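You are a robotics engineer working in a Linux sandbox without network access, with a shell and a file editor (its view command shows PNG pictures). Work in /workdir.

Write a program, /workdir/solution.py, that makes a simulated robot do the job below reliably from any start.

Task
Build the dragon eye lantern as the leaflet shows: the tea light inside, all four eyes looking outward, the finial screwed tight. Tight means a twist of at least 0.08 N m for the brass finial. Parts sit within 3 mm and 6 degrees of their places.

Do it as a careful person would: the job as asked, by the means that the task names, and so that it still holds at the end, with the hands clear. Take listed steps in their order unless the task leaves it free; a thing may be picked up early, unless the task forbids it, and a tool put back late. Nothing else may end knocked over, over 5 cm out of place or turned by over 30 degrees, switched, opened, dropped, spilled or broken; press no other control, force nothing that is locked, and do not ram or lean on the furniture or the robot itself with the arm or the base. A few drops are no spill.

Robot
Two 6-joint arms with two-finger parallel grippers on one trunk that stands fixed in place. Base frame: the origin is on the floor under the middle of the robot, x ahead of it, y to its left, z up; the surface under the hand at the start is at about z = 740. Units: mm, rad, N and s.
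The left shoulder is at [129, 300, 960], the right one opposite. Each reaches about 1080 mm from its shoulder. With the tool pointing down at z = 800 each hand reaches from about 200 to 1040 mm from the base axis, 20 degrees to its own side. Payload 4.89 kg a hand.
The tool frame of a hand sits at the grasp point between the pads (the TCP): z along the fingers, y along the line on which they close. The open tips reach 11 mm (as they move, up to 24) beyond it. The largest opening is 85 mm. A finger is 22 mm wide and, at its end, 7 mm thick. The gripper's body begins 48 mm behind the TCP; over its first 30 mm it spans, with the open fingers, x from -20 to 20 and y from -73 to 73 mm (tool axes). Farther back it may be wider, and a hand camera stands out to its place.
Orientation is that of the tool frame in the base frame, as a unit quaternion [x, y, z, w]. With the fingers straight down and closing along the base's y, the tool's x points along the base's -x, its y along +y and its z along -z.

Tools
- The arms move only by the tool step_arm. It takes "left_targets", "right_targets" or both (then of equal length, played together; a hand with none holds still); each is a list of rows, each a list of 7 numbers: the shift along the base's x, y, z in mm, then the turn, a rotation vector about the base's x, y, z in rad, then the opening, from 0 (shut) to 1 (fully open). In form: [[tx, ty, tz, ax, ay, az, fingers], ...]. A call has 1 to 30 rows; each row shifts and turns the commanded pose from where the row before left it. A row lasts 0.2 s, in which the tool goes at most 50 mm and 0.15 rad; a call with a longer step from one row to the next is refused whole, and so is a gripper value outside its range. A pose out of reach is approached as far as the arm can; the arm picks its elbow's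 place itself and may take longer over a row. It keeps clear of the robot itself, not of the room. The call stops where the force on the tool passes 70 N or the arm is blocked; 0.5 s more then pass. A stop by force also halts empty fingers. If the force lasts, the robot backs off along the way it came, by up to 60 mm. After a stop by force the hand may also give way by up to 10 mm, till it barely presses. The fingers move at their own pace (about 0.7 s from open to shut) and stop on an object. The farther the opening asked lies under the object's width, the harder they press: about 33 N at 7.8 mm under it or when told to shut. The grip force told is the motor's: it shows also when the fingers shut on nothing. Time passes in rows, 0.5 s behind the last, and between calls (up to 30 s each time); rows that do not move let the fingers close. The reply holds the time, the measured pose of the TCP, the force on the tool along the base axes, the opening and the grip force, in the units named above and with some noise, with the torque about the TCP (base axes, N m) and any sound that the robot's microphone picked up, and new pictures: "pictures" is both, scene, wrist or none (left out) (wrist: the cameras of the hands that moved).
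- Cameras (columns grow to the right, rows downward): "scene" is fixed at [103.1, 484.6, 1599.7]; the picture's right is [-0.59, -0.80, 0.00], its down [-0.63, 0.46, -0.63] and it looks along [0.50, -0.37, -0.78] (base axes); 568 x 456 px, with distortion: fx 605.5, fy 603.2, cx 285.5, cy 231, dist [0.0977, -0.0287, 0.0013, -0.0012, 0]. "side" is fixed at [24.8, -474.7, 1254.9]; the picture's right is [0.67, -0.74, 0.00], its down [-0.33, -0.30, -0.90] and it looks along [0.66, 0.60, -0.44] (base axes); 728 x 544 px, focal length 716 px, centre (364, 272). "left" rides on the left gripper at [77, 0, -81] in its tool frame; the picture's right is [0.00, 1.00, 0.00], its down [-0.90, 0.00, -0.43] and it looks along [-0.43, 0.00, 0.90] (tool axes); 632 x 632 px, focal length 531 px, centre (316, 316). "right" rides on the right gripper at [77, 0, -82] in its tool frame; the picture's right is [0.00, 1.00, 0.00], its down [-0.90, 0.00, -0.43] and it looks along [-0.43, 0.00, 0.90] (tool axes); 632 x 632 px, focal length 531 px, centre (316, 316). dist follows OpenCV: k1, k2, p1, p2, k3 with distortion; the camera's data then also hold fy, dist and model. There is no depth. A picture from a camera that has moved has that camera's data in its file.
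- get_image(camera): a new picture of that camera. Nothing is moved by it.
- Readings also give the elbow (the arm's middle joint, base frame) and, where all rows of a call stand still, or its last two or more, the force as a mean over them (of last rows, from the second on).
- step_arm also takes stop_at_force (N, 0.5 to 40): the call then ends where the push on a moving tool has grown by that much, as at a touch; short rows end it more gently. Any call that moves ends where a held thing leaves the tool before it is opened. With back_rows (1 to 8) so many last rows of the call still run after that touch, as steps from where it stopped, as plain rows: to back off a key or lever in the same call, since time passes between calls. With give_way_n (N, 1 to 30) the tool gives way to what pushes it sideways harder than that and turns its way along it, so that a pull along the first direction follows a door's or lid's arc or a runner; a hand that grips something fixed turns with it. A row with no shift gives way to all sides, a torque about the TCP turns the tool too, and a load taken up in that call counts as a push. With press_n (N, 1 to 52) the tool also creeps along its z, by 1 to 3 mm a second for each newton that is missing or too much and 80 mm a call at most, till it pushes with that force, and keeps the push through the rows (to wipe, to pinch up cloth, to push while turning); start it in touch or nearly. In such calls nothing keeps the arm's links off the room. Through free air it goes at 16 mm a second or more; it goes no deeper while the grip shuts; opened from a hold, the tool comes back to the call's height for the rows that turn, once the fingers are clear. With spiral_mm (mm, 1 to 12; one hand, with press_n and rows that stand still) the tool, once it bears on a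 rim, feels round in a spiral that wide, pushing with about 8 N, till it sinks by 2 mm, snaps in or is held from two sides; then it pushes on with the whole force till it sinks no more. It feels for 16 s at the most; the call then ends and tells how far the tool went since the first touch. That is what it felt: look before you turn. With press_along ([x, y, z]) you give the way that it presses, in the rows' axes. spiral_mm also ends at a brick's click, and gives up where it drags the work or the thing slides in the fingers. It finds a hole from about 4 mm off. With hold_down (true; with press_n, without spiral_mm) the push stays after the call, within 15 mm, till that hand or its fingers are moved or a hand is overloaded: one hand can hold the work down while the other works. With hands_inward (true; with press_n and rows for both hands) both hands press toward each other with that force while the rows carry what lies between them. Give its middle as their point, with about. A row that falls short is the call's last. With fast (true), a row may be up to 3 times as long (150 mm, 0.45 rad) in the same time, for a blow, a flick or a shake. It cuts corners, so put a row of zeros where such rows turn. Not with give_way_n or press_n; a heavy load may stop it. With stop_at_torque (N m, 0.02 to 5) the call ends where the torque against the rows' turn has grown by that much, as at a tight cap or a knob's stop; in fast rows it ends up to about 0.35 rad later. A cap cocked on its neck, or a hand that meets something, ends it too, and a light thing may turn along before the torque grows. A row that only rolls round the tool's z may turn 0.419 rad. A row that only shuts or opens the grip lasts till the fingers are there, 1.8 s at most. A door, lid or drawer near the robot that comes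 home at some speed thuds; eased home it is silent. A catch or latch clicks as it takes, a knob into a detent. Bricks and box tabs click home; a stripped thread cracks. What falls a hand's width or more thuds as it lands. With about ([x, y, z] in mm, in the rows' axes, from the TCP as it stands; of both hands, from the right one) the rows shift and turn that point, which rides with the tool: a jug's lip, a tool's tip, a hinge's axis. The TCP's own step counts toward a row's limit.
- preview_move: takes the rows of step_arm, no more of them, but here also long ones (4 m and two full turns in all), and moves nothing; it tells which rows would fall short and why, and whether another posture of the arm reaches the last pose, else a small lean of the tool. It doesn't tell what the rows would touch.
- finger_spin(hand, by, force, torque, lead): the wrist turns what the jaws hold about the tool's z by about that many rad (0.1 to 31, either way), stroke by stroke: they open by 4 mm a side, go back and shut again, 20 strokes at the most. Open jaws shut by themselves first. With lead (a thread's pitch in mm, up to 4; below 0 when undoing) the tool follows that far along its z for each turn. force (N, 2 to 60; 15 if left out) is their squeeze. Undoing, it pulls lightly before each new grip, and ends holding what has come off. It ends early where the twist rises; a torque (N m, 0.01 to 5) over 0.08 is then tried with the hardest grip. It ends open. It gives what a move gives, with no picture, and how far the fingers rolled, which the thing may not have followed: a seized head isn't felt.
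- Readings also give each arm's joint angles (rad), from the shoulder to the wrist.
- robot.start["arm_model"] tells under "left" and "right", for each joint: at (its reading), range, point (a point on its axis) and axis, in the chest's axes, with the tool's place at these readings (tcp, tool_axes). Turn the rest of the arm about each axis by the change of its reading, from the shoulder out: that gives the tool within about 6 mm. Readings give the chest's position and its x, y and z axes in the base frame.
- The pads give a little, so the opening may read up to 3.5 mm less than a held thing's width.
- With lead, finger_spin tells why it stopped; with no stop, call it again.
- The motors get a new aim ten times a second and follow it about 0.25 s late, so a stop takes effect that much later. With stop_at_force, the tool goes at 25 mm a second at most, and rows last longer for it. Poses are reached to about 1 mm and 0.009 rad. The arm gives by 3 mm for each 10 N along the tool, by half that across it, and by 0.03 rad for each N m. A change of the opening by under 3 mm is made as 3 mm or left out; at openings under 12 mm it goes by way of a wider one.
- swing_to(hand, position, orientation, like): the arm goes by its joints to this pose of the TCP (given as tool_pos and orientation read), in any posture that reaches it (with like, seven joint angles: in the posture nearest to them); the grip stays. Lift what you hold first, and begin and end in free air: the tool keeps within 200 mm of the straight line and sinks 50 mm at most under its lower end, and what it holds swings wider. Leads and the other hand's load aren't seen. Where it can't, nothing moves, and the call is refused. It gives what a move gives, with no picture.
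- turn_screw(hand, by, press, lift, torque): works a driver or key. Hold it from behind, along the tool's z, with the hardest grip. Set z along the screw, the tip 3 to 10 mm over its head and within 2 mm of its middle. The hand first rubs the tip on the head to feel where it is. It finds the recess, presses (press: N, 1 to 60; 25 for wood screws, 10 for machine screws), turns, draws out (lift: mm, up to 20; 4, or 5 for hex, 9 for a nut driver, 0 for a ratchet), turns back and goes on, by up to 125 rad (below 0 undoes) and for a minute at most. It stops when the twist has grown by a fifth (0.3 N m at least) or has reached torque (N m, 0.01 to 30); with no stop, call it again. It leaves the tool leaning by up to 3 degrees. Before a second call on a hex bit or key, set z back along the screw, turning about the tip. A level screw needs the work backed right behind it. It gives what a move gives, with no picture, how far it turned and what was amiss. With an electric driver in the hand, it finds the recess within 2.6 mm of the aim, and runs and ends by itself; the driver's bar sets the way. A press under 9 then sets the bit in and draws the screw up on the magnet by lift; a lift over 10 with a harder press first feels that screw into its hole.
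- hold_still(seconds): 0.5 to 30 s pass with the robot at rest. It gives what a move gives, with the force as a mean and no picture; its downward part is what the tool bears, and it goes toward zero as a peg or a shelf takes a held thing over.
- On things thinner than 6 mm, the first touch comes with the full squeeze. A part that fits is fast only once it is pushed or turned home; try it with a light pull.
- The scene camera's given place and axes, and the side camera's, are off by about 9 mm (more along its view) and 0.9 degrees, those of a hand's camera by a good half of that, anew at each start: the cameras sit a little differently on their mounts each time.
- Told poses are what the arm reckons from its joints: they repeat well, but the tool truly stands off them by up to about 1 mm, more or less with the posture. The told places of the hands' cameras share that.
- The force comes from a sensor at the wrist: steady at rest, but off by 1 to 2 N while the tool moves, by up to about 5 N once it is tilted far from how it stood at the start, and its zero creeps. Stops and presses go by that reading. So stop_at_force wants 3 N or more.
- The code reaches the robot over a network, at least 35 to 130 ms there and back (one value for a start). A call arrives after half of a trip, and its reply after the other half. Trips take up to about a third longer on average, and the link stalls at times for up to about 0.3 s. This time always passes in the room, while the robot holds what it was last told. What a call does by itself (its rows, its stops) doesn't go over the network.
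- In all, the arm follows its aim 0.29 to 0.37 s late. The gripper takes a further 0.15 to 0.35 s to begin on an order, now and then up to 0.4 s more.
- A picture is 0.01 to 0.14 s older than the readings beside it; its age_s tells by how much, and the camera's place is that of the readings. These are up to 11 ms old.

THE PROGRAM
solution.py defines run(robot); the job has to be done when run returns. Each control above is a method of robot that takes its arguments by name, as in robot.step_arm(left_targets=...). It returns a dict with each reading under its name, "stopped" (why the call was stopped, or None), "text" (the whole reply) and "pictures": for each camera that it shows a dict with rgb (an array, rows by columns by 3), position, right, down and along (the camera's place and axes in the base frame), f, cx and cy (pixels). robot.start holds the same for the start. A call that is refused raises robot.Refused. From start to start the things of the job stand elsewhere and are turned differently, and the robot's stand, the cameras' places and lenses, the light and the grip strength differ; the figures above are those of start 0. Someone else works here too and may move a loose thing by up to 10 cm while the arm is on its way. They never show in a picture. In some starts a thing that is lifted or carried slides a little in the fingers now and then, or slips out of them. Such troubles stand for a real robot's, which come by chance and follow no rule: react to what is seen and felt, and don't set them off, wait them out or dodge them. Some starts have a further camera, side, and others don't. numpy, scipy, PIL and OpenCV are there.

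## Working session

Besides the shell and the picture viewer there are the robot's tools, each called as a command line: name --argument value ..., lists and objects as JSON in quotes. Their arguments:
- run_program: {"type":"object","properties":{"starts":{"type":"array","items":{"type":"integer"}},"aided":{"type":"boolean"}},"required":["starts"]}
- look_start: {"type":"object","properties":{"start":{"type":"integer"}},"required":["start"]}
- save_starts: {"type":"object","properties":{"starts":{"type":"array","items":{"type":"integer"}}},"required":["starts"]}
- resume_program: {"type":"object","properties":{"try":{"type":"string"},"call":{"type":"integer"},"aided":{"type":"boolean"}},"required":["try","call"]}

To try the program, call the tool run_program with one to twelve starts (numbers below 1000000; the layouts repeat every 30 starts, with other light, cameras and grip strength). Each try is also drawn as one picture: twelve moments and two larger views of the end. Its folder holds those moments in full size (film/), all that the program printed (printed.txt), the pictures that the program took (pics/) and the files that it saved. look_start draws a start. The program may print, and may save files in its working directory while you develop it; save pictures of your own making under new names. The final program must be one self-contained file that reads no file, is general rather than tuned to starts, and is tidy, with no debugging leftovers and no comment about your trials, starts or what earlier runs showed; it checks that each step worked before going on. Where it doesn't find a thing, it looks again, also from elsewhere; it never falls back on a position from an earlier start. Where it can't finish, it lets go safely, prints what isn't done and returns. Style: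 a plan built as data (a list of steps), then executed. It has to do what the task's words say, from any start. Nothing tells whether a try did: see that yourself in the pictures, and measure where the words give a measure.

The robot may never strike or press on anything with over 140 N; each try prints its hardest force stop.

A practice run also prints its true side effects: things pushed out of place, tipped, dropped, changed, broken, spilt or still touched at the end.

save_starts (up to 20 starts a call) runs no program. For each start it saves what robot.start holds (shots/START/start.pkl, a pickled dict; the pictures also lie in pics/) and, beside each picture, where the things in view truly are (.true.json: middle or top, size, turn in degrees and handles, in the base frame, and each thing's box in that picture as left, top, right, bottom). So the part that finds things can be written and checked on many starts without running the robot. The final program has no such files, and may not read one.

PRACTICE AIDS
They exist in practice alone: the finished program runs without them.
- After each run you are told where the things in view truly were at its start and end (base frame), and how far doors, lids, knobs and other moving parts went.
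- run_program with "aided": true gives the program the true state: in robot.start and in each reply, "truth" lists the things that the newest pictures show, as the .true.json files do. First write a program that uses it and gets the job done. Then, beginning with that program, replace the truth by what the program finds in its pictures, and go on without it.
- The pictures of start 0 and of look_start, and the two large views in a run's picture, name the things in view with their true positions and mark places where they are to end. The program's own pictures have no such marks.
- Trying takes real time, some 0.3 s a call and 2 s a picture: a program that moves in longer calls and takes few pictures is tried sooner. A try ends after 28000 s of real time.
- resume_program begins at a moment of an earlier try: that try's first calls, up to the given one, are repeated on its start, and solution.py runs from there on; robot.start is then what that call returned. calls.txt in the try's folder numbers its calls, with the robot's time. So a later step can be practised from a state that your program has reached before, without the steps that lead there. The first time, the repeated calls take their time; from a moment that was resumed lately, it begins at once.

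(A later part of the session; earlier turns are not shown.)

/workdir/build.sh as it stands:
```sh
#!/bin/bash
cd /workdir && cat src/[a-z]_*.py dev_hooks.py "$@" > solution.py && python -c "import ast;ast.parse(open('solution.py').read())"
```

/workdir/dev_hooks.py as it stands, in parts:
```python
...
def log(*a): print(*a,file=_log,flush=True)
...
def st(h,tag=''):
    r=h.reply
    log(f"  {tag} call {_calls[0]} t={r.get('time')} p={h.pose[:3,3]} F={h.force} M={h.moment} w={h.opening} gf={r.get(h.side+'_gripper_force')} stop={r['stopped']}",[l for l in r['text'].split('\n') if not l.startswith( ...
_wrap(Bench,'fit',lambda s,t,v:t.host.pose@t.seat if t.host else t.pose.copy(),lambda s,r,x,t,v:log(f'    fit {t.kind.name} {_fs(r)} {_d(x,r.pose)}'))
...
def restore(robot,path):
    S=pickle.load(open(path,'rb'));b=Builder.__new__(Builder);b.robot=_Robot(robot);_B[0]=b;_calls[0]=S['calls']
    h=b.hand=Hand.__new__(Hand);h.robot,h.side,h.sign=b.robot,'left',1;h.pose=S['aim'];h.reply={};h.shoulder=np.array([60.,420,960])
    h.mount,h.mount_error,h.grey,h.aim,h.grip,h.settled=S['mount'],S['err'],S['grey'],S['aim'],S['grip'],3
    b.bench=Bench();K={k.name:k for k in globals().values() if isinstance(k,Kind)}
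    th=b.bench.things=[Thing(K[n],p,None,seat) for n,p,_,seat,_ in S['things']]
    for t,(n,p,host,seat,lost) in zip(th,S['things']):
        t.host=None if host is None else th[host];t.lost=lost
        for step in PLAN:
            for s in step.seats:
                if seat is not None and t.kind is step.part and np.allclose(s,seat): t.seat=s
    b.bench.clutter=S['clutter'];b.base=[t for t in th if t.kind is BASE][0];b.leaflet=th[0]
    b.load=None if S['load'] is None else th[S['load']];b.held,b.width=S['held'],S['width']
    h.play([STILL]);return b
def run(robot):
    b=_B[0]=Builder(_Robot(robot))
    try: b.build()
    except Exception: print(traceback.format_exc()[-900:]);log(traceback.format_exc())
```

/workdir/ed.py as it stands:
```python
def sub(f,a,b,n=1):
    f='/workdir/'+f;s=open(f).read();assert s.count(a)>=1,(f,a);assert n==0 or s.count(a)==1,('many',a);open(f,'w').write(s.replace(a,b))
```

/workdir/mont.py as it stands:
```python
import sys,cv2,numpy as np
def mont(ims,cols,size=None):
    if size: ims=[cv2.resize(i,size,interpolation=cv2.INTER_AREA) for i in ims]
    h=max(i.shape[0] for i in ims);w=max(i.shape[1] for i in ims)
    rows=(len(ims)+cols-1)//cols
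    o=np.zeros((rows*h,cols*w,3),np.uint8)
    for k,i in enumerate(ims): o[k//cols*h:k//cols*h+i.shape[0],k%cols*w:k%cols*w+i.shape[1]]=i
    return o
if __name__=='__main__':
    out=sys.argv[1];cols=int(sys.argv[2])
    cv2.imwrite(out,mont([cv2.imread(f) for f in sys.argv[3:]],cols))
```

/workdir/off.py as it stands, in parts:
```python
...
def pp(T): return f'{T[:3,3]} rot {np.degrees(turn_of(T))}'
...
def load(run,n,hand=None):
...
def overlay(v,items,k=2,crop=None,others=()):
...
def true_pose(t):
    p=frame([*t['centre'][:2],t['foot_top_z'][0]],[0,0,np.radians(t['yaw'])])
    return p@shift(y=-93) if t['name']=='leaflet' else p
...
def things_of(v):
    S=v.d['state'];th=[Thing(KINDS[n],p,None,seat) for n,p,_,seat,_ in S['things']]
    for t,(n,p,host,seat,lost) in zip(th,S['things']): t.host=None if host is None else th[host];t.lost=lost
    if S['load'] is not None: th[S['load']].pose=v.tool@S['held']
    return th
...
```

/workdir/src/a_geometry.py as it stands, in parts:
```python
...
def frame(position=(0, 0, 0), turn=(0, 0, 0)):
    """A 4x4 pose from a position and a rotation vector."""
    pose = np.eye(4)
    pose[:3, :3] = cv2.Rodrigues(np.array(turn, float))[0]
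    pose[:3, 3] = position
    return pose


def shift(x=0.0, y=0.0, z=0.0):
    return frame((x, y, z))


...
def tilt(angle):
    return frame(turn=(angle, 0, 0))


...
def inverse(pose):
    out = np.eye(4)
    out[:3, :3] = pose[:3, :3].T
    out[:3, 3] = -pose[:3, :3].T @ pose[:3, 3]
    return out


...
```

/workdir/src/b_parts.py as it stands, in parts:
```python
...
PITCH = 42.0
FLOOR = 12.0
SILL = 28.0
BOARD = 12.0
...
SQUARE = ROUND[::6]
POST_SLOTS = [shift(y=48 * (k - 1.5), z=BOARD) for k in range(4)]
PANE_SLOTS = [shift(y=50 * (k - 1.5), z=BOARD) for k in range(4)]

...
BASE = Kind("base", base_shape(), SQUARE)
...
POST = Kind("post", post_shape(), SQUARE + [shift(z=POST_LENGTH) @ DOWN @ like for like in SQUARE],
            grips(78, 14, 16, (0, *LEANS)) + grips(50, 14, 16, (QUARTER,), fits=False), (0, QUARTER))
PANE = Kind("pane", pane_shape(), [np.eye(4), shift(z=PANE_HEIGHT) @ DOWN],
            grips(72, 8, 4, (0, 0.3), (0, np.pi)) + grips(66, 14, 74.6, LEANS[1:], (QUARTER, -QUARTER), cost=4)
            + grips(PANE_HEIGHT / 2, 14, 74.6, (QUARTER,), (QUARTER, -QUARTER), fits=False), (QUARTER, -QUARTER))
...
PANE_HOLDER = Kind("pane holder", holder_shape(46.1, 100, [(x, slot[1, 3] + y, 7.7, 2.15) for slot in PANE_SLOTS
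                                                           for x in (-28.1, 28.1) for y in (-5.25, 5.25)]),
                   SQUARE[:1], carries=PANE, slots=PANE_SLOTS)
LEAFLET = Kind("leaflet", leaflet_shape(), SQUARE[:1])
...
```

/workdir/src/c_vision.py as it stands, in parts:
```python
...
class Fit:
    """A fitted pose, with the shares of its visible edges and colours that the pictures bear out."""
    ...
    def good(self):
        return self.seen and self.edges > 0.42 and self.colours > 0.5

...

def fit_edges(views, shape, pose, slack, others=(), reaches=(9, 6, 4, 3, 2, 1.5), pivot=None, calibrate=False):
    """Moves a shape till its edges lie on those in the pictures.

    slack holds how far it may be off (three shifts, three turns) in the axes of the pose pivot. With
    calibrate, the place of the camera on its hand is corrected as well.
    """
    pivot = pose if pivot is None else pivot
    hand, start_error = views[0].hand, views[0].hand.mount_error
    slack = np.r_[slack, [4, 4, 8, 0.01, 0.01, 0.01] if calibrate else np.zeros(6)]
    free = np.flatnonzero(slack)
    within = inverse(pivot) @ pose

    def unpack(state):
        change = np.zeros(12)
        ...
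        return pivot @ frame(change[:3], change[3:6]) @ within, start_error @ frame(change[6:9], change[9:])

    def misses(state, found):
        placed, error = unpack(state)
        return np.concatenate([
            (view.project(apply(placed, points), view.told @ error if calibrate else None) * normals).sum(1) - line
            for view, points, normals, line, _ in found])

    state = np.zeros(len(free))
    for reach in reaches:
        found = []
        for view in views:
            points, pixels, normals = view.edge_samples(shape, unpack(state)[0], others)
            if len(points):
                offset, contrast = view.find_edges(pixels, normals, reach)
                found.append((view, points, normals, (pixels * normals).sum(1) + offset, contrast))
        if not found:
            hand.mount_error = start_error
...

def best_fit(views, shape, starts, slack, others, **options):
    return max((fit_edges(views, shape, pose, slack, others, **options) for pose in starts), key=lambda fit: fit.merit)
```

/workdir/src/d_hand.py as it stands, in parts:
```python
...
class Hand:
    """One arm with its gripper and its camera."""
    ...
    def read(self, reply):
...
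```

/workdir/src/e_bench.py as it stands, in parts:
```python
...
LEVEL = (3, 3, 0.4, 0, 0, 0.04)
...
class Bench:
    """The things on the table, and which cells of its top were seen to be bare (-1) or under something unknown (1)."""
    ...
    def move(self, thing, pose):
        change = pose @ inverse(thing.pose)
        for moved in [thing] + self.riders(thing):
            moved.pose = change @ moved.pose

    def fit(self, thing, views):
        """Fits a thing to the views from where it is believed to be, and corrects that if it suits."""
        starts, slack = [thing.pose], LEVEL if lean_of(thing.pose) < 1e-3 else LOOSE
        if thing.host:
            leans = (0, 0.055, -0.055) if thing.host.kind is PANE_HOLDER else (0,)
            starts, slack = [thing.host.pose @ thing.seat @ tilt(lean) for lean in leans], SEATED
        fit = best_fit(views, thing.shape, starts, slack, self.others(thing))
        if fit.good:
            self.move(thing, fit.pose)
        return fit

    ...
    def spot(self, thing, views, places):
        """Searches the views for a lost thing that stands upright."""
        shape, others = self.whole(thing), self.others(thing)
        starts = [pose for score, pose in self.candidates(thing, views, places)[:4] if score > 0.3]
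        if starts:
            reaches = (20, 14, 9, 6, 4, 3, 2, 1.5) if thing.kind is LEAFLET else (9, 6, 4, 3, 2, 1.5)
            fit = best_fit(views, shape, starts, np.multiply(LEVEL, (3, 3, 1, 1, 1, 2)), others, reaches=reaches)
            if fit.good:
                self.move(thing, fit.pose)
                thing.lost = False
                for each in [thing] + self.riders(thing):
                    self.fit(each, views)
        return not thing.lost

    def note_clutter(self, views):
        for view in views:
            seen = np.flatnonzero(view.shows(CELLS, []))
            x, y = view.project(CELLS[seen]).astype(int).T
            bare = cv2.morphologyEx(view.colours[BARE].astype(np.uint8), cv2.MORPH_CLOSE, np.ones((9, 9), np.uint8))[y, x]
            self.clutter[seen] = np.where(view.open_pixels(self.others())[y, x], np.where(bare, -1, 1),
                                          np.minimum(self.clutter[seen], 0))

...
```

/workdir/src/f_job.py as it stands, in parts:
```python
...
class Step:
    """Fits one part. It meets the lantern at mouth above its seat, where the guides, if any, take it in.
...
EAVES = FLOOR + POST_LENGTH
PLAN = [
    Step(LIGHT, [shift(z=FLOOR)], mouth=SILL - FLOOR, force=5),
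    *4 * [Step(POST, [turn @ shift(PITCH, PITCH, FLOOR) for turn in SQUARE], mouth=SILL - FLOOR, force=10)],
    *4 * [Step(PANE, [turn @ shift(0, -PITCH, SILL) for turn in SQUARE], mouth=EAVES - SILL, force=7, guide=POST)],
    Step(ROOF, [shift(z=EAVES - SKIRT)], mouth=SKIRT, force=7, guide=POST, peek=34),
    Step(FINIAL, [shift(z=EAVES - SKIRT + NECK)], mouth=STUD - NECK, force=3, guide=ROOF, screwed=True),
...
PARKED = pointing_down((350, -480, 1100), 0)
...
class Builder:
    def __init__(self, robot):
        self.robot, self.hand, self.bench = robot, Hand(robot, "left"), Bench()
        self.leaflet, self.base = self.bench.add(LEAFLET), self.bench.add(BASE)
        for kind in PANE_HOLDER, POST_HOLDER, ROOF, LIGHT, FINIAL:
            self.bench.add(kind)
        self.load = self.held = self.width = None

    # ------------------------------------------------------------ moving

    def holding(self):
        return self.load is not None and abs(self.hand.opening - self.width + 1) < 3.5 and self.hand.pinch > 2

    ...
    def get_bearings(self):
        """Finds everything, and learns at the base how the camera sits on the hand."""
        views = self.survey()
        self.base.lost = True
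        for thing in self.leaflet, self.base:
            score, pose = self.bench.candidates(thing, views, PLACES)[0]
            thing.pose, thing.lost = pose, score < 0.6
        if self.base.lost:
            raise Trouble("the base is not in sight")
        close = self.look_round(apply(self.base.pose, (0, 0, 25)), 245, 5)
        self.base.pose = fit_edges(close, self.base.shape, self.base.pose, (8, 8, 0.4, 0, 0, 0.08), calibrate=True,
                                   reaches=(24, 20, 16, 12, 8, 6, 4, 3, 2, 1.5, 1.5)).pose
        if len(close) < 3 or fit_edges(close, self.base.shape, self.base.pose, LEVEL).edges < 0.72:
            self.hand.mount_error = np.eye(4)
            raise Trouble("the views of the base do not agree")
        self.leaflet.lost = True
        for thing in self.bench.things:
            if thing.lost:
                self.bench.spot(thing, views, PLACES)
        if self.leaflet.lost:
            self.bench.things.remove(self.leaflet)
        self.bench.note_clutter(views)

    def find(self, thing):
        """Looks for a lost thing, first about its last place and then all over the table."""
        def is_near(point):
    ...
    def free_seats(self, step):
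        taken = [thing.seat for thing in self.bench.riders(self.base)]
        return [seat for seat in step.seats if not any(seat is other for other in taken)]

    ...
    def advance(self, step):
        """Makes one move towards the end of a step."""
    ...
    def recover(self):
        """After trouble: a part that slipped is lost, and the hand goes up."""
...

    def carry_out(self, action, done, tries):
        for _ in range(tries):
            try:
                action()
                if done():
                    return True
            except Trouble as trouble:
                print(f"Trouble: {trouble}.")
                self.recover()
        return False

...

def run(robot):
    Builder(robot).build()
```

View /workdir/v/a.png

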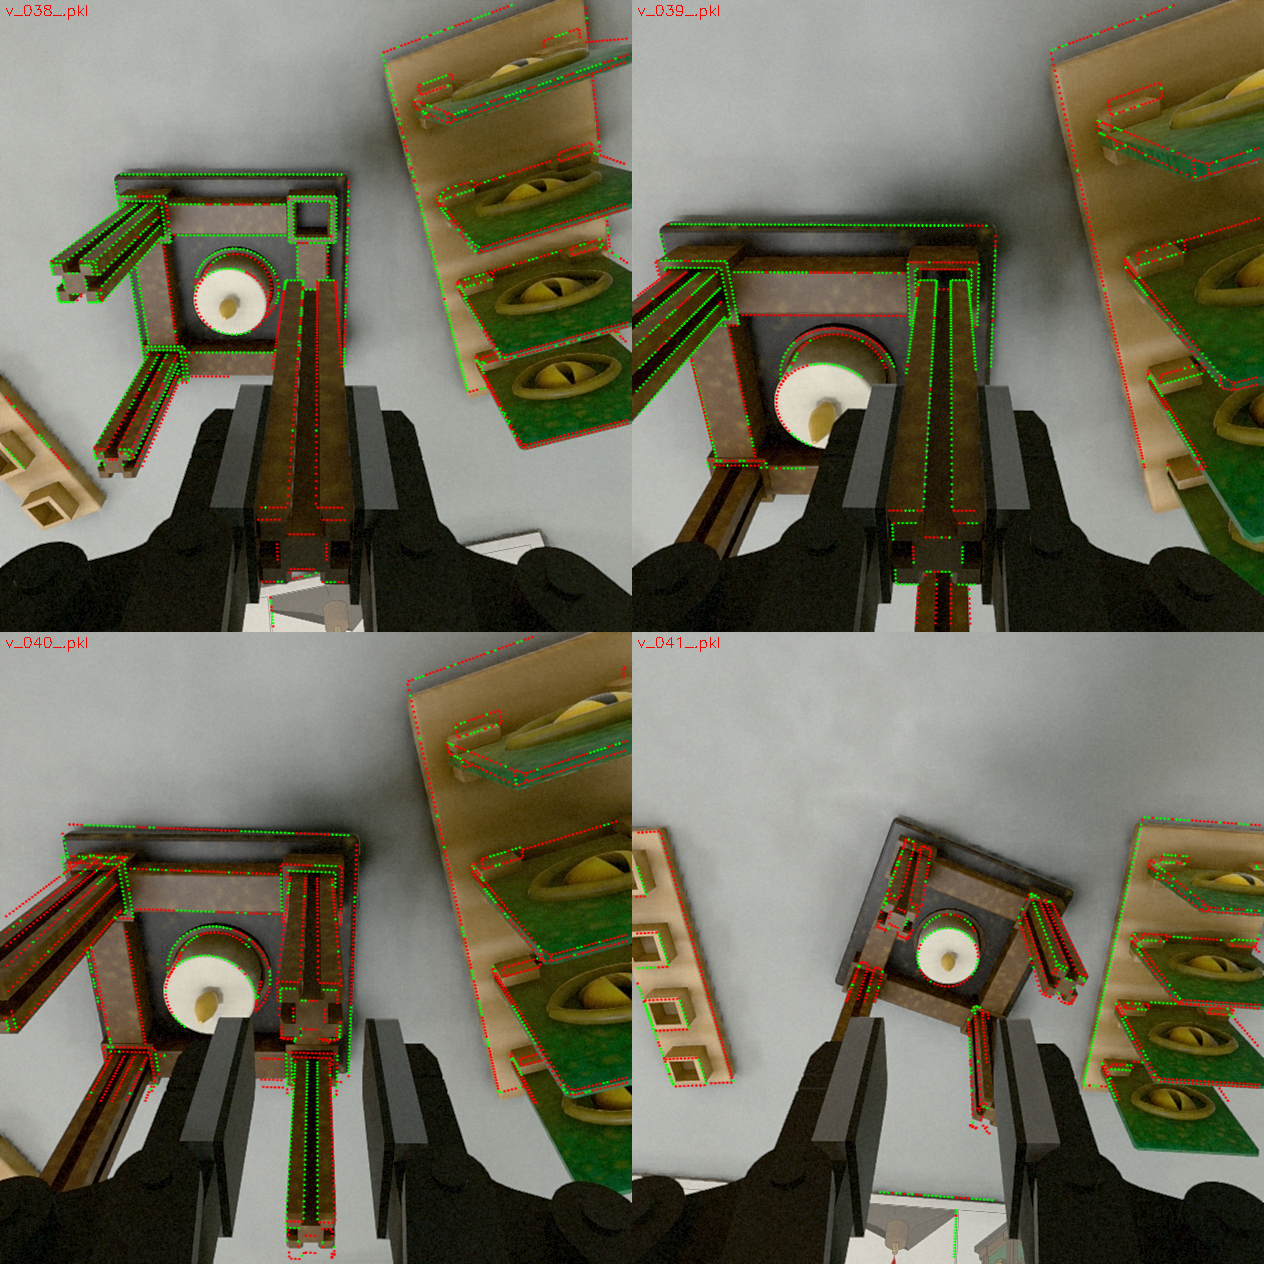

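View /workdir/v/b.png

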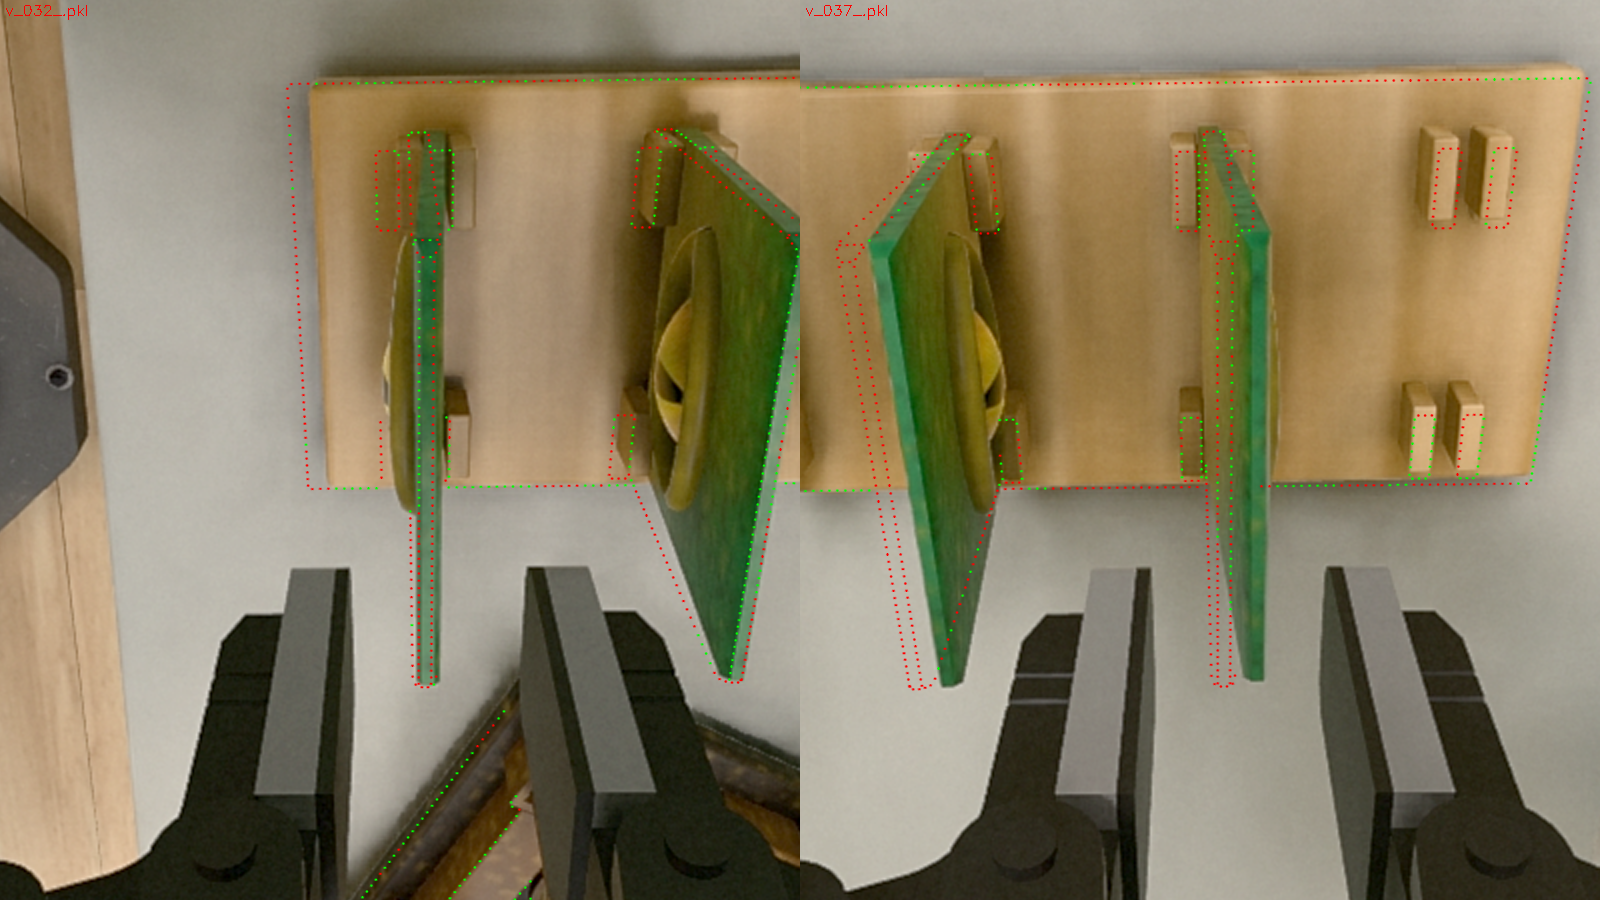

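```bash
cd /workdir && python - <<'E'
exec(open('/workdir/off.py').read())
run='runs/015_start3'
print([l for l in open(run+'/log.txt') if l.startswith('mount')])
for n in range(30,44):
    v=load(run,n);th=things_of(v);b=[t for t in th if t.kind is BASE][0]
    T=frame([595.2,206,740],[0,0,np.radians(-22)])
    others=[t for t in th if t is not b and not t.lost]
    if n==30: print(pp(b.pose))
    f=fit_edges([v],b.shape,T,(5,5,5,.03,.03,.03),others,reaches=(14,9,6,4,3,2,1.5))
    f2=fit_edges([v],b.shape,T,LEVEL,others)
    print(n,v.d.get('age_s'),f.samples,f'{f.edges:.2f}',pp(f.pose),f'{f2.edges:.2f}',pp(f2.pose), v.focal,v.centre)
E
grep -n "" runs/015_start3/calls.txt | sed -n 136,156p | cut -c1-200
```

```text
['mount [ 2.23  0.5  10.19] rot [-0.2  -0.33 -0.15]\n']
[595.37 206.84 740.59] rot [  0.     0.   -22.11]
30 0.108 578 0.93 [595.5  206.32 740.46] rot [  0.28  -0.17 -22.11] 0.92 [595.5  206.26 740.22] rot [  0.     0.   -22.14] 531.2 [315.5 315.5]
31 0.096 596 0.94 [595.34 206.15 740.42] rot [  0.28  -0.16 -22.09] 0.87 [595.3  206.09 740.33] rot [  0.     0.   -22.15] 531.2 [315.5 315.5]
32 0.101 692 0.95 [595.07 206.09 740.46] rot [  0.11  -0.11 -22.13] 0.90 [595.07 206.07 740.34] rot [  0.     0.   -22.15] 531.2 [315.5 315.5]
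33 0.096 34 1.00 [595.24 205.02 739.5 ] rot [  0.09   0.03 -22.15] 1.00 [595.19 204.73 739.99] rot [  0.     0.   -22.25] 531.2 [315.5 315.5]
34 0.098 740 0.82 [595.04 206.44 740.29] rot [ -0.28  -0.18 -22.14] 0.81 [594.99 206.52 740.23] rot [  0.     0.   -22.15] 531.2 [315.5 315.5]
35 0.106 836 0.83 [595.33 206.54 740.08] rot [ -0.31  -0.51 -22.15] 0.74 [595.15 206.69 740.08] rot [  0.     0.   -22.13] 531.2 [315.5 315.5]
36 0.104 793 0.83 [595.19 206.55 740.24] rot [ -0.31  -0.2  -22.15] 0.83 [595.14 206.65 740.2 ] rot [  0.     0.   -22.18] 531.2 [315.5 315.5]
37 0.122 11 1.00 [595.2  205.42 739.7 ] rot [  0.06   0.03 -22.03] 1.00 [595.3  205.27 739.99] rot [  0.     0.   -22.13] 531.2 [315.5 315.5]
38 0.127 502 0.88 [594.84 206.34 740.19] rot [ -0.18   0.   -22.16] 0.88 [594.86 206.35 740.08] rot [  0.     0.   -22.18] 531.2 [315.5 315.5]
39 0.125 522 0.81 [594.47 206.15 739.85] rot [ -0.2    0.05 -22.25] 0.80 [594.45 206.24 740.05] rot [  0.     0.   -22.23] 531.2 [315.5 315.5]
40 0.114 588 0.81 [595.01 206.16 740.24] rot [ -0.14  -0.02 -22.19] 0.81 [595.04 206.18 740.15] rot [  0.     0.   -22.18] 531.2 [315.5 315.5]
41 0.1 432 0.94 [595.02 206.47 740.27] rot [  0.24   0.1  -22.14] 0.93 [595.13 206.38 740.05] rot [  0.     0.   -22.16] 531.2 [315.5 315.5]
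42 0.097 467 0.85 [595.3  206.36 740.18] rot [ -0.02  -0.1  -22.16] 0.85 [595.29 206.36 740.03] rot [  0.     0.   -22.16] 531.2 [315.5 315.5]
43 0.097 478 0.89 [594.79 206.39 740.07] rot [  0.03  -0.04 -22.12] 0.88 [594.78 206.39 740.01] rot [  0.     0.   -22.12] 531.2 [315.5 315.5]
136:136 287.5 s step_arm
137:137 289.0 s step_arm
138:138 291.8 s step_arm
139:139 291.8 s get_image
140:140 293.4 s step_arm
141:141 298.9 s step_arm
142:142 299.0 s get_image
143:143 300.6 s step_arm
144:144 304.9 s step_arm
145:145 306.4 s step_arm
146:146 308.1 s step_arm
147:147 309.3 s step_arm
148:148 309.3 s get_image
149:149 310.5 s step_arm
150:150 312.7 s step_arm
151:151 312.7 s get_image
152:152 316.1 s step_arm
153:153 316.1 s get_image
154:154 321.1 s step_arm
155:155 321.1 s get_image
```

```bash
cd /workdir && python - <<'E'
from ed import sub
sub('src/c_vision.py','''def fit_edges(views, shape, pose, slack, others=(), reaches=(9, 6, 4, 3, 2, 1.5), pivot=None, calibrate=False):
    """Moves a shape till its edges lie on those in the pictures.

    slack holds how far it may be off (three shifts, three turns) in the axes of the pose pivot. With
    calibrate, the place of the camera on its hand is corrected as well.
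    """''','''NEAR, WIDE, FAR = (3, 2, 2, 1.5), (9, 6, 4, 3, 2, 1.5), (24, 20, 16, 12, 8, 6, 4, 3, 2, 1.5, 1.5)


def fit_edges(views, shape, pose, slack, others=(), reaches=WIDE, pivot=None, first=0.0, calibrate=False):
    """Moves a shape till its edges lie on those in the pictures, which are sought within a shrinking reach (pixels).

    slack holds how far it may be off (three shifts, three turns) in the axes of the pose pivot, and first is the
    first guess in units of it. With calibrate, the place of the camera on its hand is corrected as well.
    """''')
sub('src/c_vision.py','state = np.zeros(len(free))\n    for reach','state = np.zeros(len(free)) + first\n    for reach')
sub('src/c_vision.py','''def best_fit(views, shape, starts, slack, others, **options):
    return max((fit_edges(views, shape, pose, slack, others, **options) for pose in starts), key=lambda fit: fit.merit)
''','''def best_fit(views, shape, starts, slack, others, pivot=None, wide=WIDE):
    """Fits from one guess after another till the pictures are borne out well; a later fit has to be clearly better."""
    axes = np.eye(np.count_nonzero(slack))
    guesses = [(pose, reaches, 0.0) for pose in starts for reaches in (NEAR, wide)]
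    guesses += [(starts[0], WIDE[2:], size * axis) for size in (0.7, -0.7, 1.5, -1.5) for axis in axes]
    best = Fit(starts[0])
    for pose, reaches, first in guesses:
        fit = fit_edges(views, shape, pose, slack, others, reaches, pivot, first)
        best = fit if fit.merit > best.merit + 0.04 else best
        if best.edges > 0.8 or not best.seen:
            break
    return best
''')
sub('src/c_vision.py','''return self.seen and self.edges > 0.42 and self.colours > 0.5''','''return self.seen and self.edges > 0.42 and self.colours > (0.25 if self.edges > 0.7 else 0.5)''')
sub('src/e_bench.py','''            reaches = (20, 14, 9, 6, 4, 3, 2, 1.5) if thing.kind is LEAFLET else (9, 6, 4, 3, 2, 1.5)
            fit = best_fit(views, shape, starts, np.multiply(LEVEL, (3, 3, 1, 1, 1, 2)), others, reaches=reaches)''','''            fit = best_fit(views, shape, starts, np.multiply(LEVEL, (2, 2, 1, 1, 1, 2)), others, wide=FAR[1:] if thing.kind is LEAFLET else WIDE)''')
sub('src/f_job.py','''calibrate=True,
                                   reaches=(24, 20, 16, 12, 8, 6, 4, 3, 2, 1.5, 1.5)).pose''','''reaches=FAR, calibrate=True).pose''')
sub('src/f_job.py','''abs(self.hand.opening - self.width + 1) < 3.5 and''','''max(self.width - 3.5, 2) < self.hand.opening < self.width + 3 and''')
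E
python - <<'E'
exec(open('/workdir/off.py').read())
# the true pane holder against its model, and the panes in it
for run,ns in (('runs/015_start1',[32,37]),('runs/015_start3',[38,39,40,41,42,43])):
  for n in ns:
    v=load(run,n);th=things_of(v);b=[t for t in th if t.kind is PANE_HOLDER][0]
    tr=[t for t in v.d['truth'] if t['name']=='pane holder']
    if not tr: continue
    T=true_pose(tr[0]);riders=[t for t in th if t.host is b]
    for r in riders: r.pose=T@r.seat@shift(z=7)@tilt(0.056)@shift(z=-7)
    b.pose=T
    t0=time.time();f=best_fit([v],b.shape,[T],LEVEL,[t for t in th if t is not b]);print(n,f.samples,f'{f.edges:.2f}',pp(inverse(T)@f.pose),f'{time.time()-t0:.2f}s')
    for r in riders:
        g=best_fit([v],r.shape,[r.pose],(2,2,1,.04,.02,.02),[t for t in th if t is not r])
        if g.seen: print('     ',g.samples,f'{g.edges:.2f} {g.colours:.2f}',pp(inverse(f.pose@r.seat)@g.pose))
    if n in (32,37): cv2.imwrite(f'v/{n}.png',overlay(v,[(b.shape,f.pose)],k=2,crop=(120,100,520,400),others=riders))
cv2.imwrite('v/a.png',np.hstack([cv2.imread('v/32.png'),cv2.imread('v/37.png')]))
E
```

```text
32 338 0.71 [-0.22 -0.24  0.02] rot [ 0.   0.  -0.3] 0.40s
      181 0.86 0.87 [0.15 0.17 0.05] rot [2.94 0.09 0.28]
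      193 0.99 0.80 [ 0.06  0.27 -0.08] rot [ 2.98 -0.04  0.28]
      80 0.91 0.67 [-0.46 -0.   -0.22] rot [2.84 0.07 0.44]
37 500 0.82 [-0.96 -0.19 -0.05] rot [ 0.    0.   -0.23] 0.05s
      184 0.89 0.72 [0.54 0.4  0.38] rot [ 4.16 -0.12 -0.03]
      179 0.93 0.88 [0.53 0.33 0.41] rot [ 3.95  0.04 -0.05]
      167 1.00 0.75 [0.7  0.51 0.42] rot [ 4.48  0.   -0.03]
38 256 0.71 [-0.16  1.04 -0.01] rot [ 0.    0.   -0.49] 0.41s
      132 0.68 0.85 [0.39 0.33 0.1 ] rot [ 2.78 -0.14 -0.06]
      125 0.98 0.80 [0.4  0.45 0.08] rot [ 2.94 -0.03 -0.23]
      139 0.94 0.75 [0.39 0.67 0.12] rot [ 2.94  0.04 -0.02]
      115 0.82 0.77 [0.57 0.52 0.15] rot [ 2.73  0.13 -0.04]
39 225 0.82 [-0.04  0.63  0.07] rot [ 0.    0.   -0.59] 0.04s
      99 0.79 0.85 [0.59 0.16 0.02] rot [ 3.03 -0.08  0.51]
      125 0.95 0.76 [0.36 0.5  0.1 ] rot [3.1  0.08 0.28]
      63 0.97 0.79 [0.4  0.27 0.03] rot [3.08 0.09 0.55]
40 222 0.86 [-0.08  1.68  0.  ] rot [ 0.    0.   -0.59] 0.10s
      108 0.73 0.88 [ 0.65 -0.44  0.12] rot [ 2.94 -0.23  0.52]
      132 0.96 0.73 [0.34 0.13 0.27] rot [3.05 0.07 0.17]
      107 0.96 0.81 [ 0.5  -0.52  0.2 ] rot [ 2.54 -0.05  0.53]
      32 0.78 0.47 [ 0.55 -0.98  0.03] rot [3.05 0.2  0.67]
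41 174 0.90 [-0.49  2.04 -0.01] rot [ 0.    0.   -0.61] 0.06s
      68 0.91 0.77 [ 0.9  -0.88  0.16] rot [ 2.86 -0.17  0.51]
      104 0.96 0.70 [ 0.47 -0.31  0.26] rot [ 2.99 -0.04  0.29]
      125 0.92 0.80 [ 0.63 -0.22  0.15] rot [ 2.84 -0.04  0.  ]
      33 0.68 0.69 [ 0.75 -0.95  0.07] rot [3.01 0.08 0.73]
42 113 0.86 [-0.24  1.9  -0.03] rot [ 0.    0.   -0.73] 0.06s
      81 0.77 0.85 [ 0.27 -0.74  0.06] rot [2.54 0.17 0.36]
43 289 0.84 [-0.24  1.44 -0.04] rot [ 0.    0.   -0.63] 0.04s
      76 0.94 0.82 [ 0.44 -0.02  0.12] rot [ 3.04 -0.08  0.21]
      100 0.94 0.79 [ 0.34 -0.13  0.12] rot [ 3.   -0.07  0.14]
      110 0.75 0.88 [ 0.28 -0.09  0.08] rot [ 2.86  0.08 -0.13]
      120 0.97 0.77 [0.23 0.23 0.04] rot [ 3.07  0.04 -0.06]
```

View /workdir/v/a.png

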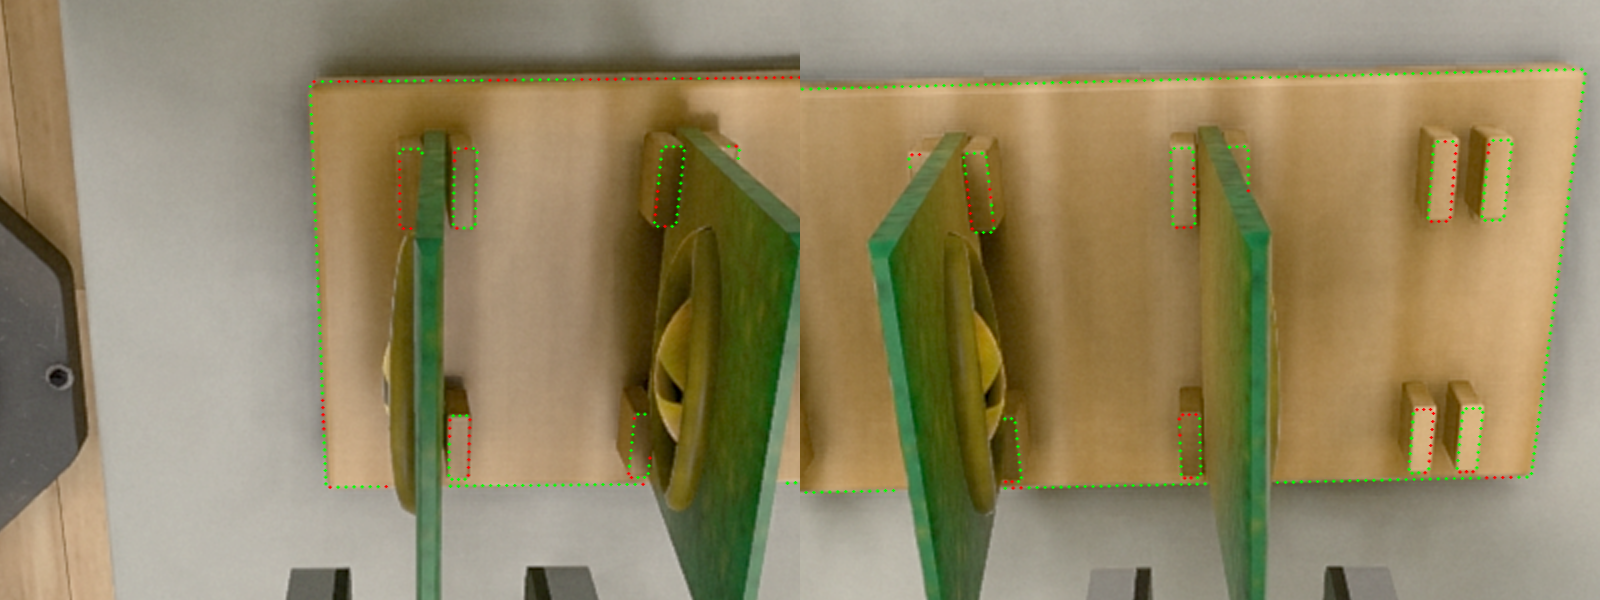

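```bash
cd /workdir && python - <<'E'
from ed import sub
sub('src/b_parts.py','''PANE_SLOTS = [shift(y=50 * (k - 1.5), z=BOARD) for k in range(4)]''','''PANE_LEAN = 0.052
PANE_SLOTS = [shift(y=50 * (k - 1.5), z=BOARD) @ tilt(PANE_LEAN) for k in range(4)]''')
sub('src/e_bench.py','''leans = (0, 0.055, -0.055) if''','''leans = (0, -PANE_LEAN, -2 * PANE_LEAN) if''')
sub('src/f_job.py','''    *4 * [Step(POST, [turn @ shift(PITCH, PITCH, FLOOR) for turn in SQUARE], mouth=SILL - FLOOR, force=10)],
    *4 * [Step(PANE, [turn @ shift(0, -PITCH, SILL) for turn in SQUARE], mouth=EAVES - SILL, force=7, guide=POST)],''','''    Step(POST, [turn @ shift(PITCH, PITCH, FLOOR) for turn in SQUARE], mouth=SILL - FLOOR, force=10),
    Step(PANE, [turn @ shift(0, -PITCH, SILL) for turn in SQUARE], mouth=EAVES - SILL, force=7, guide=POST),''')
s=open('/workdir/src/f_job.py').read()
i=s.index('    def carry_out(');j=s.index('def run(robot)')
s=s[:i]+'''    def open_steps(self):
        return [step for step in PLAN if self.free_seats(step)]

    def build(self):
        Hand(self.robot, "right").move(PARKED)
        setbacks = 0
        while setbacks < 12:
            try:
                if not self.oriented:
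                    self.get_bearings()
                for thing in self.bench.things:
                    if thing.lost:
                        self.find(thing)
                if not self.open_steps():
                    return print("The lantern is built.")
                self.advance(self.open_steps()[0])
            except Trouble as trouble:
                print(f"Trouble: {trouble}.")
                setbacks += 1
                self.recover()
        print("Not done:", ", ".join(step.part.name for step in self.open_steps()))


'''+s[j:]
open('/workdir/src/f_job.py','w').write(s)
sub('src/f_job.py','''        for thing in self.bench.things:
            if thing.lost:
                self.find(thing)
        seats =''','''        seats =''')
sub('src/f_job.py','''        self.load = self.held = self.width = None
''','''        self.load = self.held = self.width = None
        self.oriented = False
''')
sub('src/f_job.py','''        self.bench.note_clutter(views)

    def find''','''        self.bench.note_clutter(views)
        self.oriented = True

    def find''')
sub('dev_hooks.py',"b.bench=Bench();","b.oriented=True;b.bench=Bench();")
sub('dev_hooks.py',"print(traceback.format_exc()[-900:])","print(traceback.format_exc()[-200:])")
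sub('dev_hooks.py',"""    r=h.reply
    log(f"  {tag} call {_calls[0]} t={r.get('time')} p={h.pose[:3,3]} F={h.force} M={h.moment} w={h.opening} gf={r.get(h.side+'_gripper_force')} stop={r['stopped']}\"""","""    r=h.reply
    log(f"  {tag} call {_calls[0]} t={r.get('time')} p={h.pose[:3,3]} F={h.force} M={h.moment} w={h.opening} gf={r.get(h.side+'_gripper_force')} stop={r['stopped'] and r['stopped'].split('; the comm')[0].replace('stopped in ','').replace('(left hand)','').replace('the force on the tool changed by as much as was asked','touch')}\"""")
E
./build.sh x_screw.py
```

```text
(no output)
```

run_program --starts '[2,3,4]' --aided true

```text
start 2: the program ran to its end; ended at 307 s after 153 calls; force stops 0; side effects: lantern pane is still touched; picture: runs/016_start2/film.png
truly, at the start (base frame, mm): lantern base middle [643.0, 141.0, 754.0], turned 105.0 degrees; electric tea light middle [463.0, 102.0, 761.0], turned -141.0 degrees; grooved post middle [471.0, 5.0, 802.0], turned -88.0 degrees; eye pane middle [465.0, 335.0, 793.0], turned -97.0 degrees; grooved post middle [519.0, 6.0, 802.0], turned -88.0 degrees; eye pane middle [514.0, 329.0, 793.0], turned -97.0 degrees; grooved post middle [567.0, 8.0, 802.0], turned -88.0 degrees; eye pane middle [564.0, 323.0, 793.0], turned -97.0 degrees; grooved post middle [615.0, 10.0, 802.0], turned -88.0 degrees; eye pane middle [613.0, 316.0, 793.0], turned -97.0 degrees; lantern roof middle [550.0, -172.0, 772.0], turned -84.0 degrees; brass finial middle [749.0, 293.0, 755.0], turned 67.0 degrees; pane holder middle [545.0, 325.0, 753.0], turned -97.0 degrees; post holder middle [543.0, 7.0, 753.0], turned -88.0 degrees; leaflet middle [936.0, 34.0, 873.0], turned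 -81.0 degrees; spacer pillar middle [580.0, -365.0, 776.0], turned -90.0 degrees
truly, at the end (base frame, mm): lantern base middle [643.0, 141.0, 754.0], turned 105.0 degrees; electric tea light middle [643.0, 141.0, 773.0], turned -140.0 degrees; grooved post middle [673.0, 192.0, 802.0], turned -75.0 degrees; eye pane middle [633.0, 185.0, 909.0], turned -165.0 degrees; grooved post middle [592.0, 171.0, 802.0], turned -75.0 degrees; eye pane middle [513.0, 329.0, 793.0], turned -98.0 degrees; grooved post middle [694.0, 111.0, 802.0], turned -75.0 degrees; eye pane middle [563.0, 322.0, 793.0], turned -98.0 degrees; grooved post middle [613.0, 90.0, 802.0], turned -76.0 degrees; eye pane middle [612.0, 316.0, 793.0], turned -98.0 degrees; lantern roof middle [550.0, -172.0, 772.0], turned -84.0 degrees; brass finial middle [749.0, 293.0, 755.0], turned 67.0 degrees; pane holder middle [544.0, 325.0, 753.0], turned -98.0 degrees; post holder middle [543.0, 7.0, 753.0], turned -88.0 degrees; leaflet middle [936.0, 34.0, 873.0], turned -81.0 degrees; thick washer middle [528.0, -494.0, 759.0], turned -90.0 degrees
Trouble: the post is not where it was.
lf.recover()
    ~~~~~~~~~~~~^^
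  File "solution.py", line 1292, in g
    r=f(s,*a,**k)
  File "solution.py", line 1236, in recover
    raise RuntimeError("still holding")
RuntimeError: still holding

start 3: the program ran to its end; ended at 374 s after 178 calls; force stops 0; side effects: lantern pane is still touched; picture: runs/016_start3/film.png
truly, at the start (base frame, mm): lantern base middle [595.0, 206.0, 754.0], turned 68.0 degrees; electric tea light middle [774.0, 55.0, 761.0], turned 93.0 degrees; grooved post middle [548.0, 10.0, 802.0], turned -86.0 degrees; eye pane middle [541.0, 363.0, 793.0], turned -93.0 degrees; grooved post middle [596.0, 13.0, 802.0], turned -86.0 degrees; eye pane middle [591.0, 360.0, 793.0], turned -93.0 degrees; grooved post middle [644.0, 16.0, 802.0], turned -86.0 degrees; eye pane middle [641.0, 357.0, 793.0], turned -93.0 degrees; grooved post middle [692.0, 19.0, 802.0], turned -86.0 degrees; eye pane middle [691.0, 355.0, 793.0], turned -93.0 degrees; lantern roof middle [609.0, -147.0, 772.0], turned -155.0 degrees; brass finial middle [684.0, 476.0, 755.0], turned 95.0 degrees; post holder middle [620.0, 14.0, 753.0], turned -86.0 degrees; pane holder middle [621.0, 359.0, 753.0], turned -93.0 degrees
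truly, at the end (base frame, mm): lantern base middle [595.0, 206.0, 754.0], turned 68.0 degrees; electric tea light middle [595.0, 206.0, 773.0], turned 139.0 degrees; grooved post middle [618.0, 152.0, 802.0], turned -112.0 degrees; eye pane middle [612.0, 248.0, 809.0], turned 158.0 degrees; grooved post middle [540.0, 183.0, 802.0], turned -112.0 degrees; eye pane middle [577.0, 164.0, 809.0], turned -21.0 degrees; grooved post middle [649.0, 229.0, 802.0], turned -112.0 degrees; eye pane middle [552.0, 224.0, 913.0], turned -116.0 degrees; grooved post middle [571.0, 261.0, 802.0], turned -112.0 degrees; eye pane middle [690.0, 355.0, 793.0], turned -93.0 degrees; lantern roof middle [609.0, -147.0, 772.0], turned -155.0 degrees; brass finial middle [684.0, 476.0, 755.0], turned 95.0 degrees; pane holder middle [621.0, 359.0, 753.0], turned -93.0 degrees; post holder middle [620.0, 14.0, 753.0], turned -86.0 degrees; thick washer middle [528.0, -444.0, 759.0], turned -90.0 degrees; thick washer middle [528.0, -398.0, 759.0], turned -90.0 degrees
Trouble: the base is not where it was.
Trouble: the base is not where it was.
lf.recover()
    ~~~~~~~~~~~~^^
  File "solution.py", line 1292, in g
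    r=f(s,*a,**k)
  File "solution.py", line 1236, in recover
    raise RuntimeError("still holding")
RuntimeError: still holding

start 4: the program ran to its end; ended at 316 s after 153 calls; force stops 0; side effects: lantern post is still touched; picture: runs/016_start4/film.png
truly, at the start (base frame, mm): lantern base middle [545.0, 150.0, 754.0], turned 172.0 degrees; electric tea light middle [525.0, -131.0, 761.0], turned 26.0 degrees; grooved post middle [465.0, 3.0, 802.0], turned -82.0 degrees; eye pane middle [442.0, 315.0, 793.0], turned -87.0 degrees; grooved post middle [513.0, 10.0, 802.0], turned -82.0 degrees; eye pane middle [492.0, 318.0, 793.0], turned -87.0 degrees; grooved post middle [560.0, 17.0, 802.0], turned -82.0 degrees; eye pane middle [542.0, 321.0, 793.0], turned -87.0 degrees; grooved post middle [608.0, 24.0, 802.0], turned -82.0 degrees; eye pane middle [591.0, 324.0, 793.0], turned -87.0 degrees; lantern roof middle [660.0, -142.0, 772.0], turned -36.0 degrees; brass finial middle [480.0, 469.0, 755.0], turned -161.0 degrees; post holder middle [536.0, 13.0, 753.0], turned -82.0 degrees; pane holder middle [522.0, 320.0, 753.0], turned -87.0 degrees; spacer pillar middle [530.0, -315.0, 776.0], turned -90.0 degrees; puppet eyeball middle [607.0, -330.0, 767.0], turned -90.0 degrees
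truly, at the end (base frame, mm): lantern base middle [545.0, 150.0, 754.0], turned 172.0 degrees; electric tea light middle [544.0, 150.0, 773.0], turned 17.0 degrees; grooved post middle [592.0, 186.0, 802.0], turned -98.0 degrees; eye pane middle [442.0, 315.0, 793.0], turned -87.0 degrees; grooved post middle [509.0, 197.0, 802.0], turned -97.0 degrees; eye pane middle [492.0, 318.0, 793.0], turned -87.0 degrees; grooved post middle [498.0, 114.0, 802.0], turned -97.0 degrees; eye pane middle [542.0, 321.0, 793.0], turned -87.0 degrees; grooved post middle [579.0, 98.0, 919.0], turned -98.0 degrees; eye pane middle [591.0, 324.0, 793.0], turned -87.0 degrees; lantern roof middle [660.0, -142.0, 772.0], turned -36.0 degrees; brass finial middle [480.0, 469.0, 755.0], turned -161.0 degrees; post holder middle [536.0, 13.0, 753.0], turned -82.0 degrees; leaflet middle [853.0, 181.0, 873.0], turned -92.0 degrees; pane holder middle [522.0, 320.0, 753.0], turned -87.0 degrees; thick washer middle [478.0, -444.0, 759.0], turned -90.0 degrees
Trouble: the base is not where it was.
lf.recover()
    ~~~~~~~~~~~~^^
  File "solution.py", line 1292, in g
    r=f(s,*a,**k)
  File "solution.py", line 1236, in recover
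    raise RuntimeError("still holding")
RuntimeError: still holding
```

```bash
cd /workdir && for s in 2 3 4; do echo == $s; cut -c1-200 runs/016_start$s/log.txt | grep -B9 TROUBLE; done
```

```text
== 2
  look 39 call 149 t=300.9 at [631.16 180.41 958.8 ] rot [ 0.21 -6.88 14.43]
    load n158 e0.86 c0.79 [6.65 1.3  0.52] [ 1.31 -5.46 -0.17] held [ 1.58  0.51 88.76] rot [  -1.9    -0.13 -179.48]
    fit base n584 e0.72 c0.96 [1.64 0.29 0.09] [ 0.    0.   -0.01]
    fit post n133 e0.64 c1.00 [-0.39  0.44 -0.02] [ 0.1   0.12 -0.24]
    fit post n38 e0.92 c0.81 [-0.03  0.2   0.01] [ 0.08  0.13 -0.04]
  look 40 call 152 t=304.4 at [633.75 181.59 946.58] rot [ 0.26 -1.26 14.92]
    load n158 e0.82 c0.83 [ 0.14 -0.1  -0.08] [-0.02 -0.08 -0.12] held [ 1.47  0.37 88.84] rot [  -1.78   -0.07 -179.37]
    fit base n613 e0.44 c0.83 [0.52 0.78 0.04] [ 0.    0.   -0.54]
    fit post n212 e0.31 c0.77 BAD [0.64 0.2  0.02] [-0.27  1.57 -0.11]
TROUBLE <run_path>.Trouble: the post is not where it was n212 e0.31 c0.77 BAD
== 3
  look 39 call 154 t=317.0 at [578.9  166.82 945.28] rot [ -0.12   0.07 -21.33]
    load n165 e0.85 c0.90 [ 0.47 -0.13 -0.  ] [-0.08 -0.3   0.05] held [-0.79  0.2  87.91] rot [-0.22 -0.21 -0.14]
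    fit base n538 e0.64 c0.97 [-0.25 -0.27  0.06] [ 0.   0.  -0.6]
    fit post n121 e0.57 c0.81 [0.51 0.12 0.04] [ 0.73  0.9  -0.27]
    fit post n0 e0.00 c0.00 unseen [0. 0. 0.] [0. 0. 0.]
  feel 7N to 847.2 call 156 t=325.6 p=[578.5 166.8 856.3] F=[0.4 0.  0.8] M=[ 0.01  0.05 -0.01] w=3.9 gf=21.5 stop=row 30 : touch []
  grip 12 call 157 t=327.0 p=[578.5 166.8 856.3] F=[ 0.7 -0.1  0. ] M=[0.03 0.09 0.  ] w=12.0 gf=0.2 stop=None []
  look 40 call 160 t=329.8 at [578.08 167.11 896.25] rot [ -0.13   0.02 -21.32]
    fit base n644 e0.34 c0.89 BAD [-0.01  0.03  0.06] [ 0.    0.   -2.01]
TROUBLE <run_path>.Trouble: the base is not where it was n644 e0.34 c0.89 BAD
--
PICK pane [646.58 357.64 751.8 ] rot [  2.24  -2.28 -93.22] grip [ 0.   0.  88.5] rot [  0.   0. 180.]
  look 44 call 169 t=357.9 at [643.12 357.42 892.1 ] rot [-2.45 -1.92 86.95]
    fit pane holder n547 e0.71 c0.93 [ 0.25  0.39 -0.06] [0.   0.   0.38]
    fit pane n186 e0.75 c0.86 [-0.19 -0.14  0.1 ] [ 0.09  0.19 -0.13]
  grip -5.0 call 173 t=366.4 p=[642.6 357.4 840.5] F=[ 1.  -0.3  0.2] M=[ 0.03  0.11 -0.02] w=3.9 gf=21.4 stop=None []
PUT
  look 45 call 177 t=372.2 at [555.87 222.01 959.31] rot [ 0.07 -0.21 63.98]
    load n166 e0.83 c0.86 [0.08 0.3  0.31] [0.22 0.02 0.07] held [-0.31  0.06 88.19] rot [ -0.3    0.18 179.93]
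    fit base n462 e0.31 c0.78 BAD [-0.02  0.08 -0.01] [ 0.    0.   -0.58]
TROUBLE <run_path>.Trouble: the base is not where it was n462 e0.31 c0.78 BAD
== 4
  feel 10N to 831.1 call 145 t=301.5 p=[581.5 102.8 854.1] F=[0.1 0.4 0.8] M=[0.   0.09 0.04] w=15.9 gf=33.2 stop=row 10 : touch []
  look 41 call 146 t=301.5 at [581.09 102.75 853.86] rot [-0.18 -0.65 -7.  ]
    load n241 e0.83 c0.99 [ 0.    0.03 -0.07] [0.02 0.09 0.  ] held [ 0.09 -0.59 89.5 ] rot [ 0.01  0.61 -0.06]
  look 42 call 149 t=305.0 at [581.12 102.51 957.03] rot [ 0.15 -0.65 -7.  ]
    load n264 e0.91 c0.98 [ 0.31 -0.17 -0.21] [-0.09 -0.08  0.02] held [-0.24 -0.71 89.72] rot [ 0.09  0.53 -0.08]
    fit base n762 e0.53 c0.93 [-0.26 -0.54  0.22] [ 0.   0.  -0.5]
  look 43 call 152 t=312.5 at [579.88  97.49 863.27] rot [ 0.16 -0.6  -8.01]
    load n264 e0.88 c0.99 [-0.42  0.08  0.19] [0.02 0.12 0.02] held [ 0.18 -0.69 89.53] rot [ 0.08  0.65 -0.1 ]
    fit base n682 e0.29 c0.63 BAD [-0.47  0.05  0.18] [0.   0.   1.63]
TROUBLE <run_path>.Trouble: the base is not where it was n682 e0.29 c0.63 BAD
```

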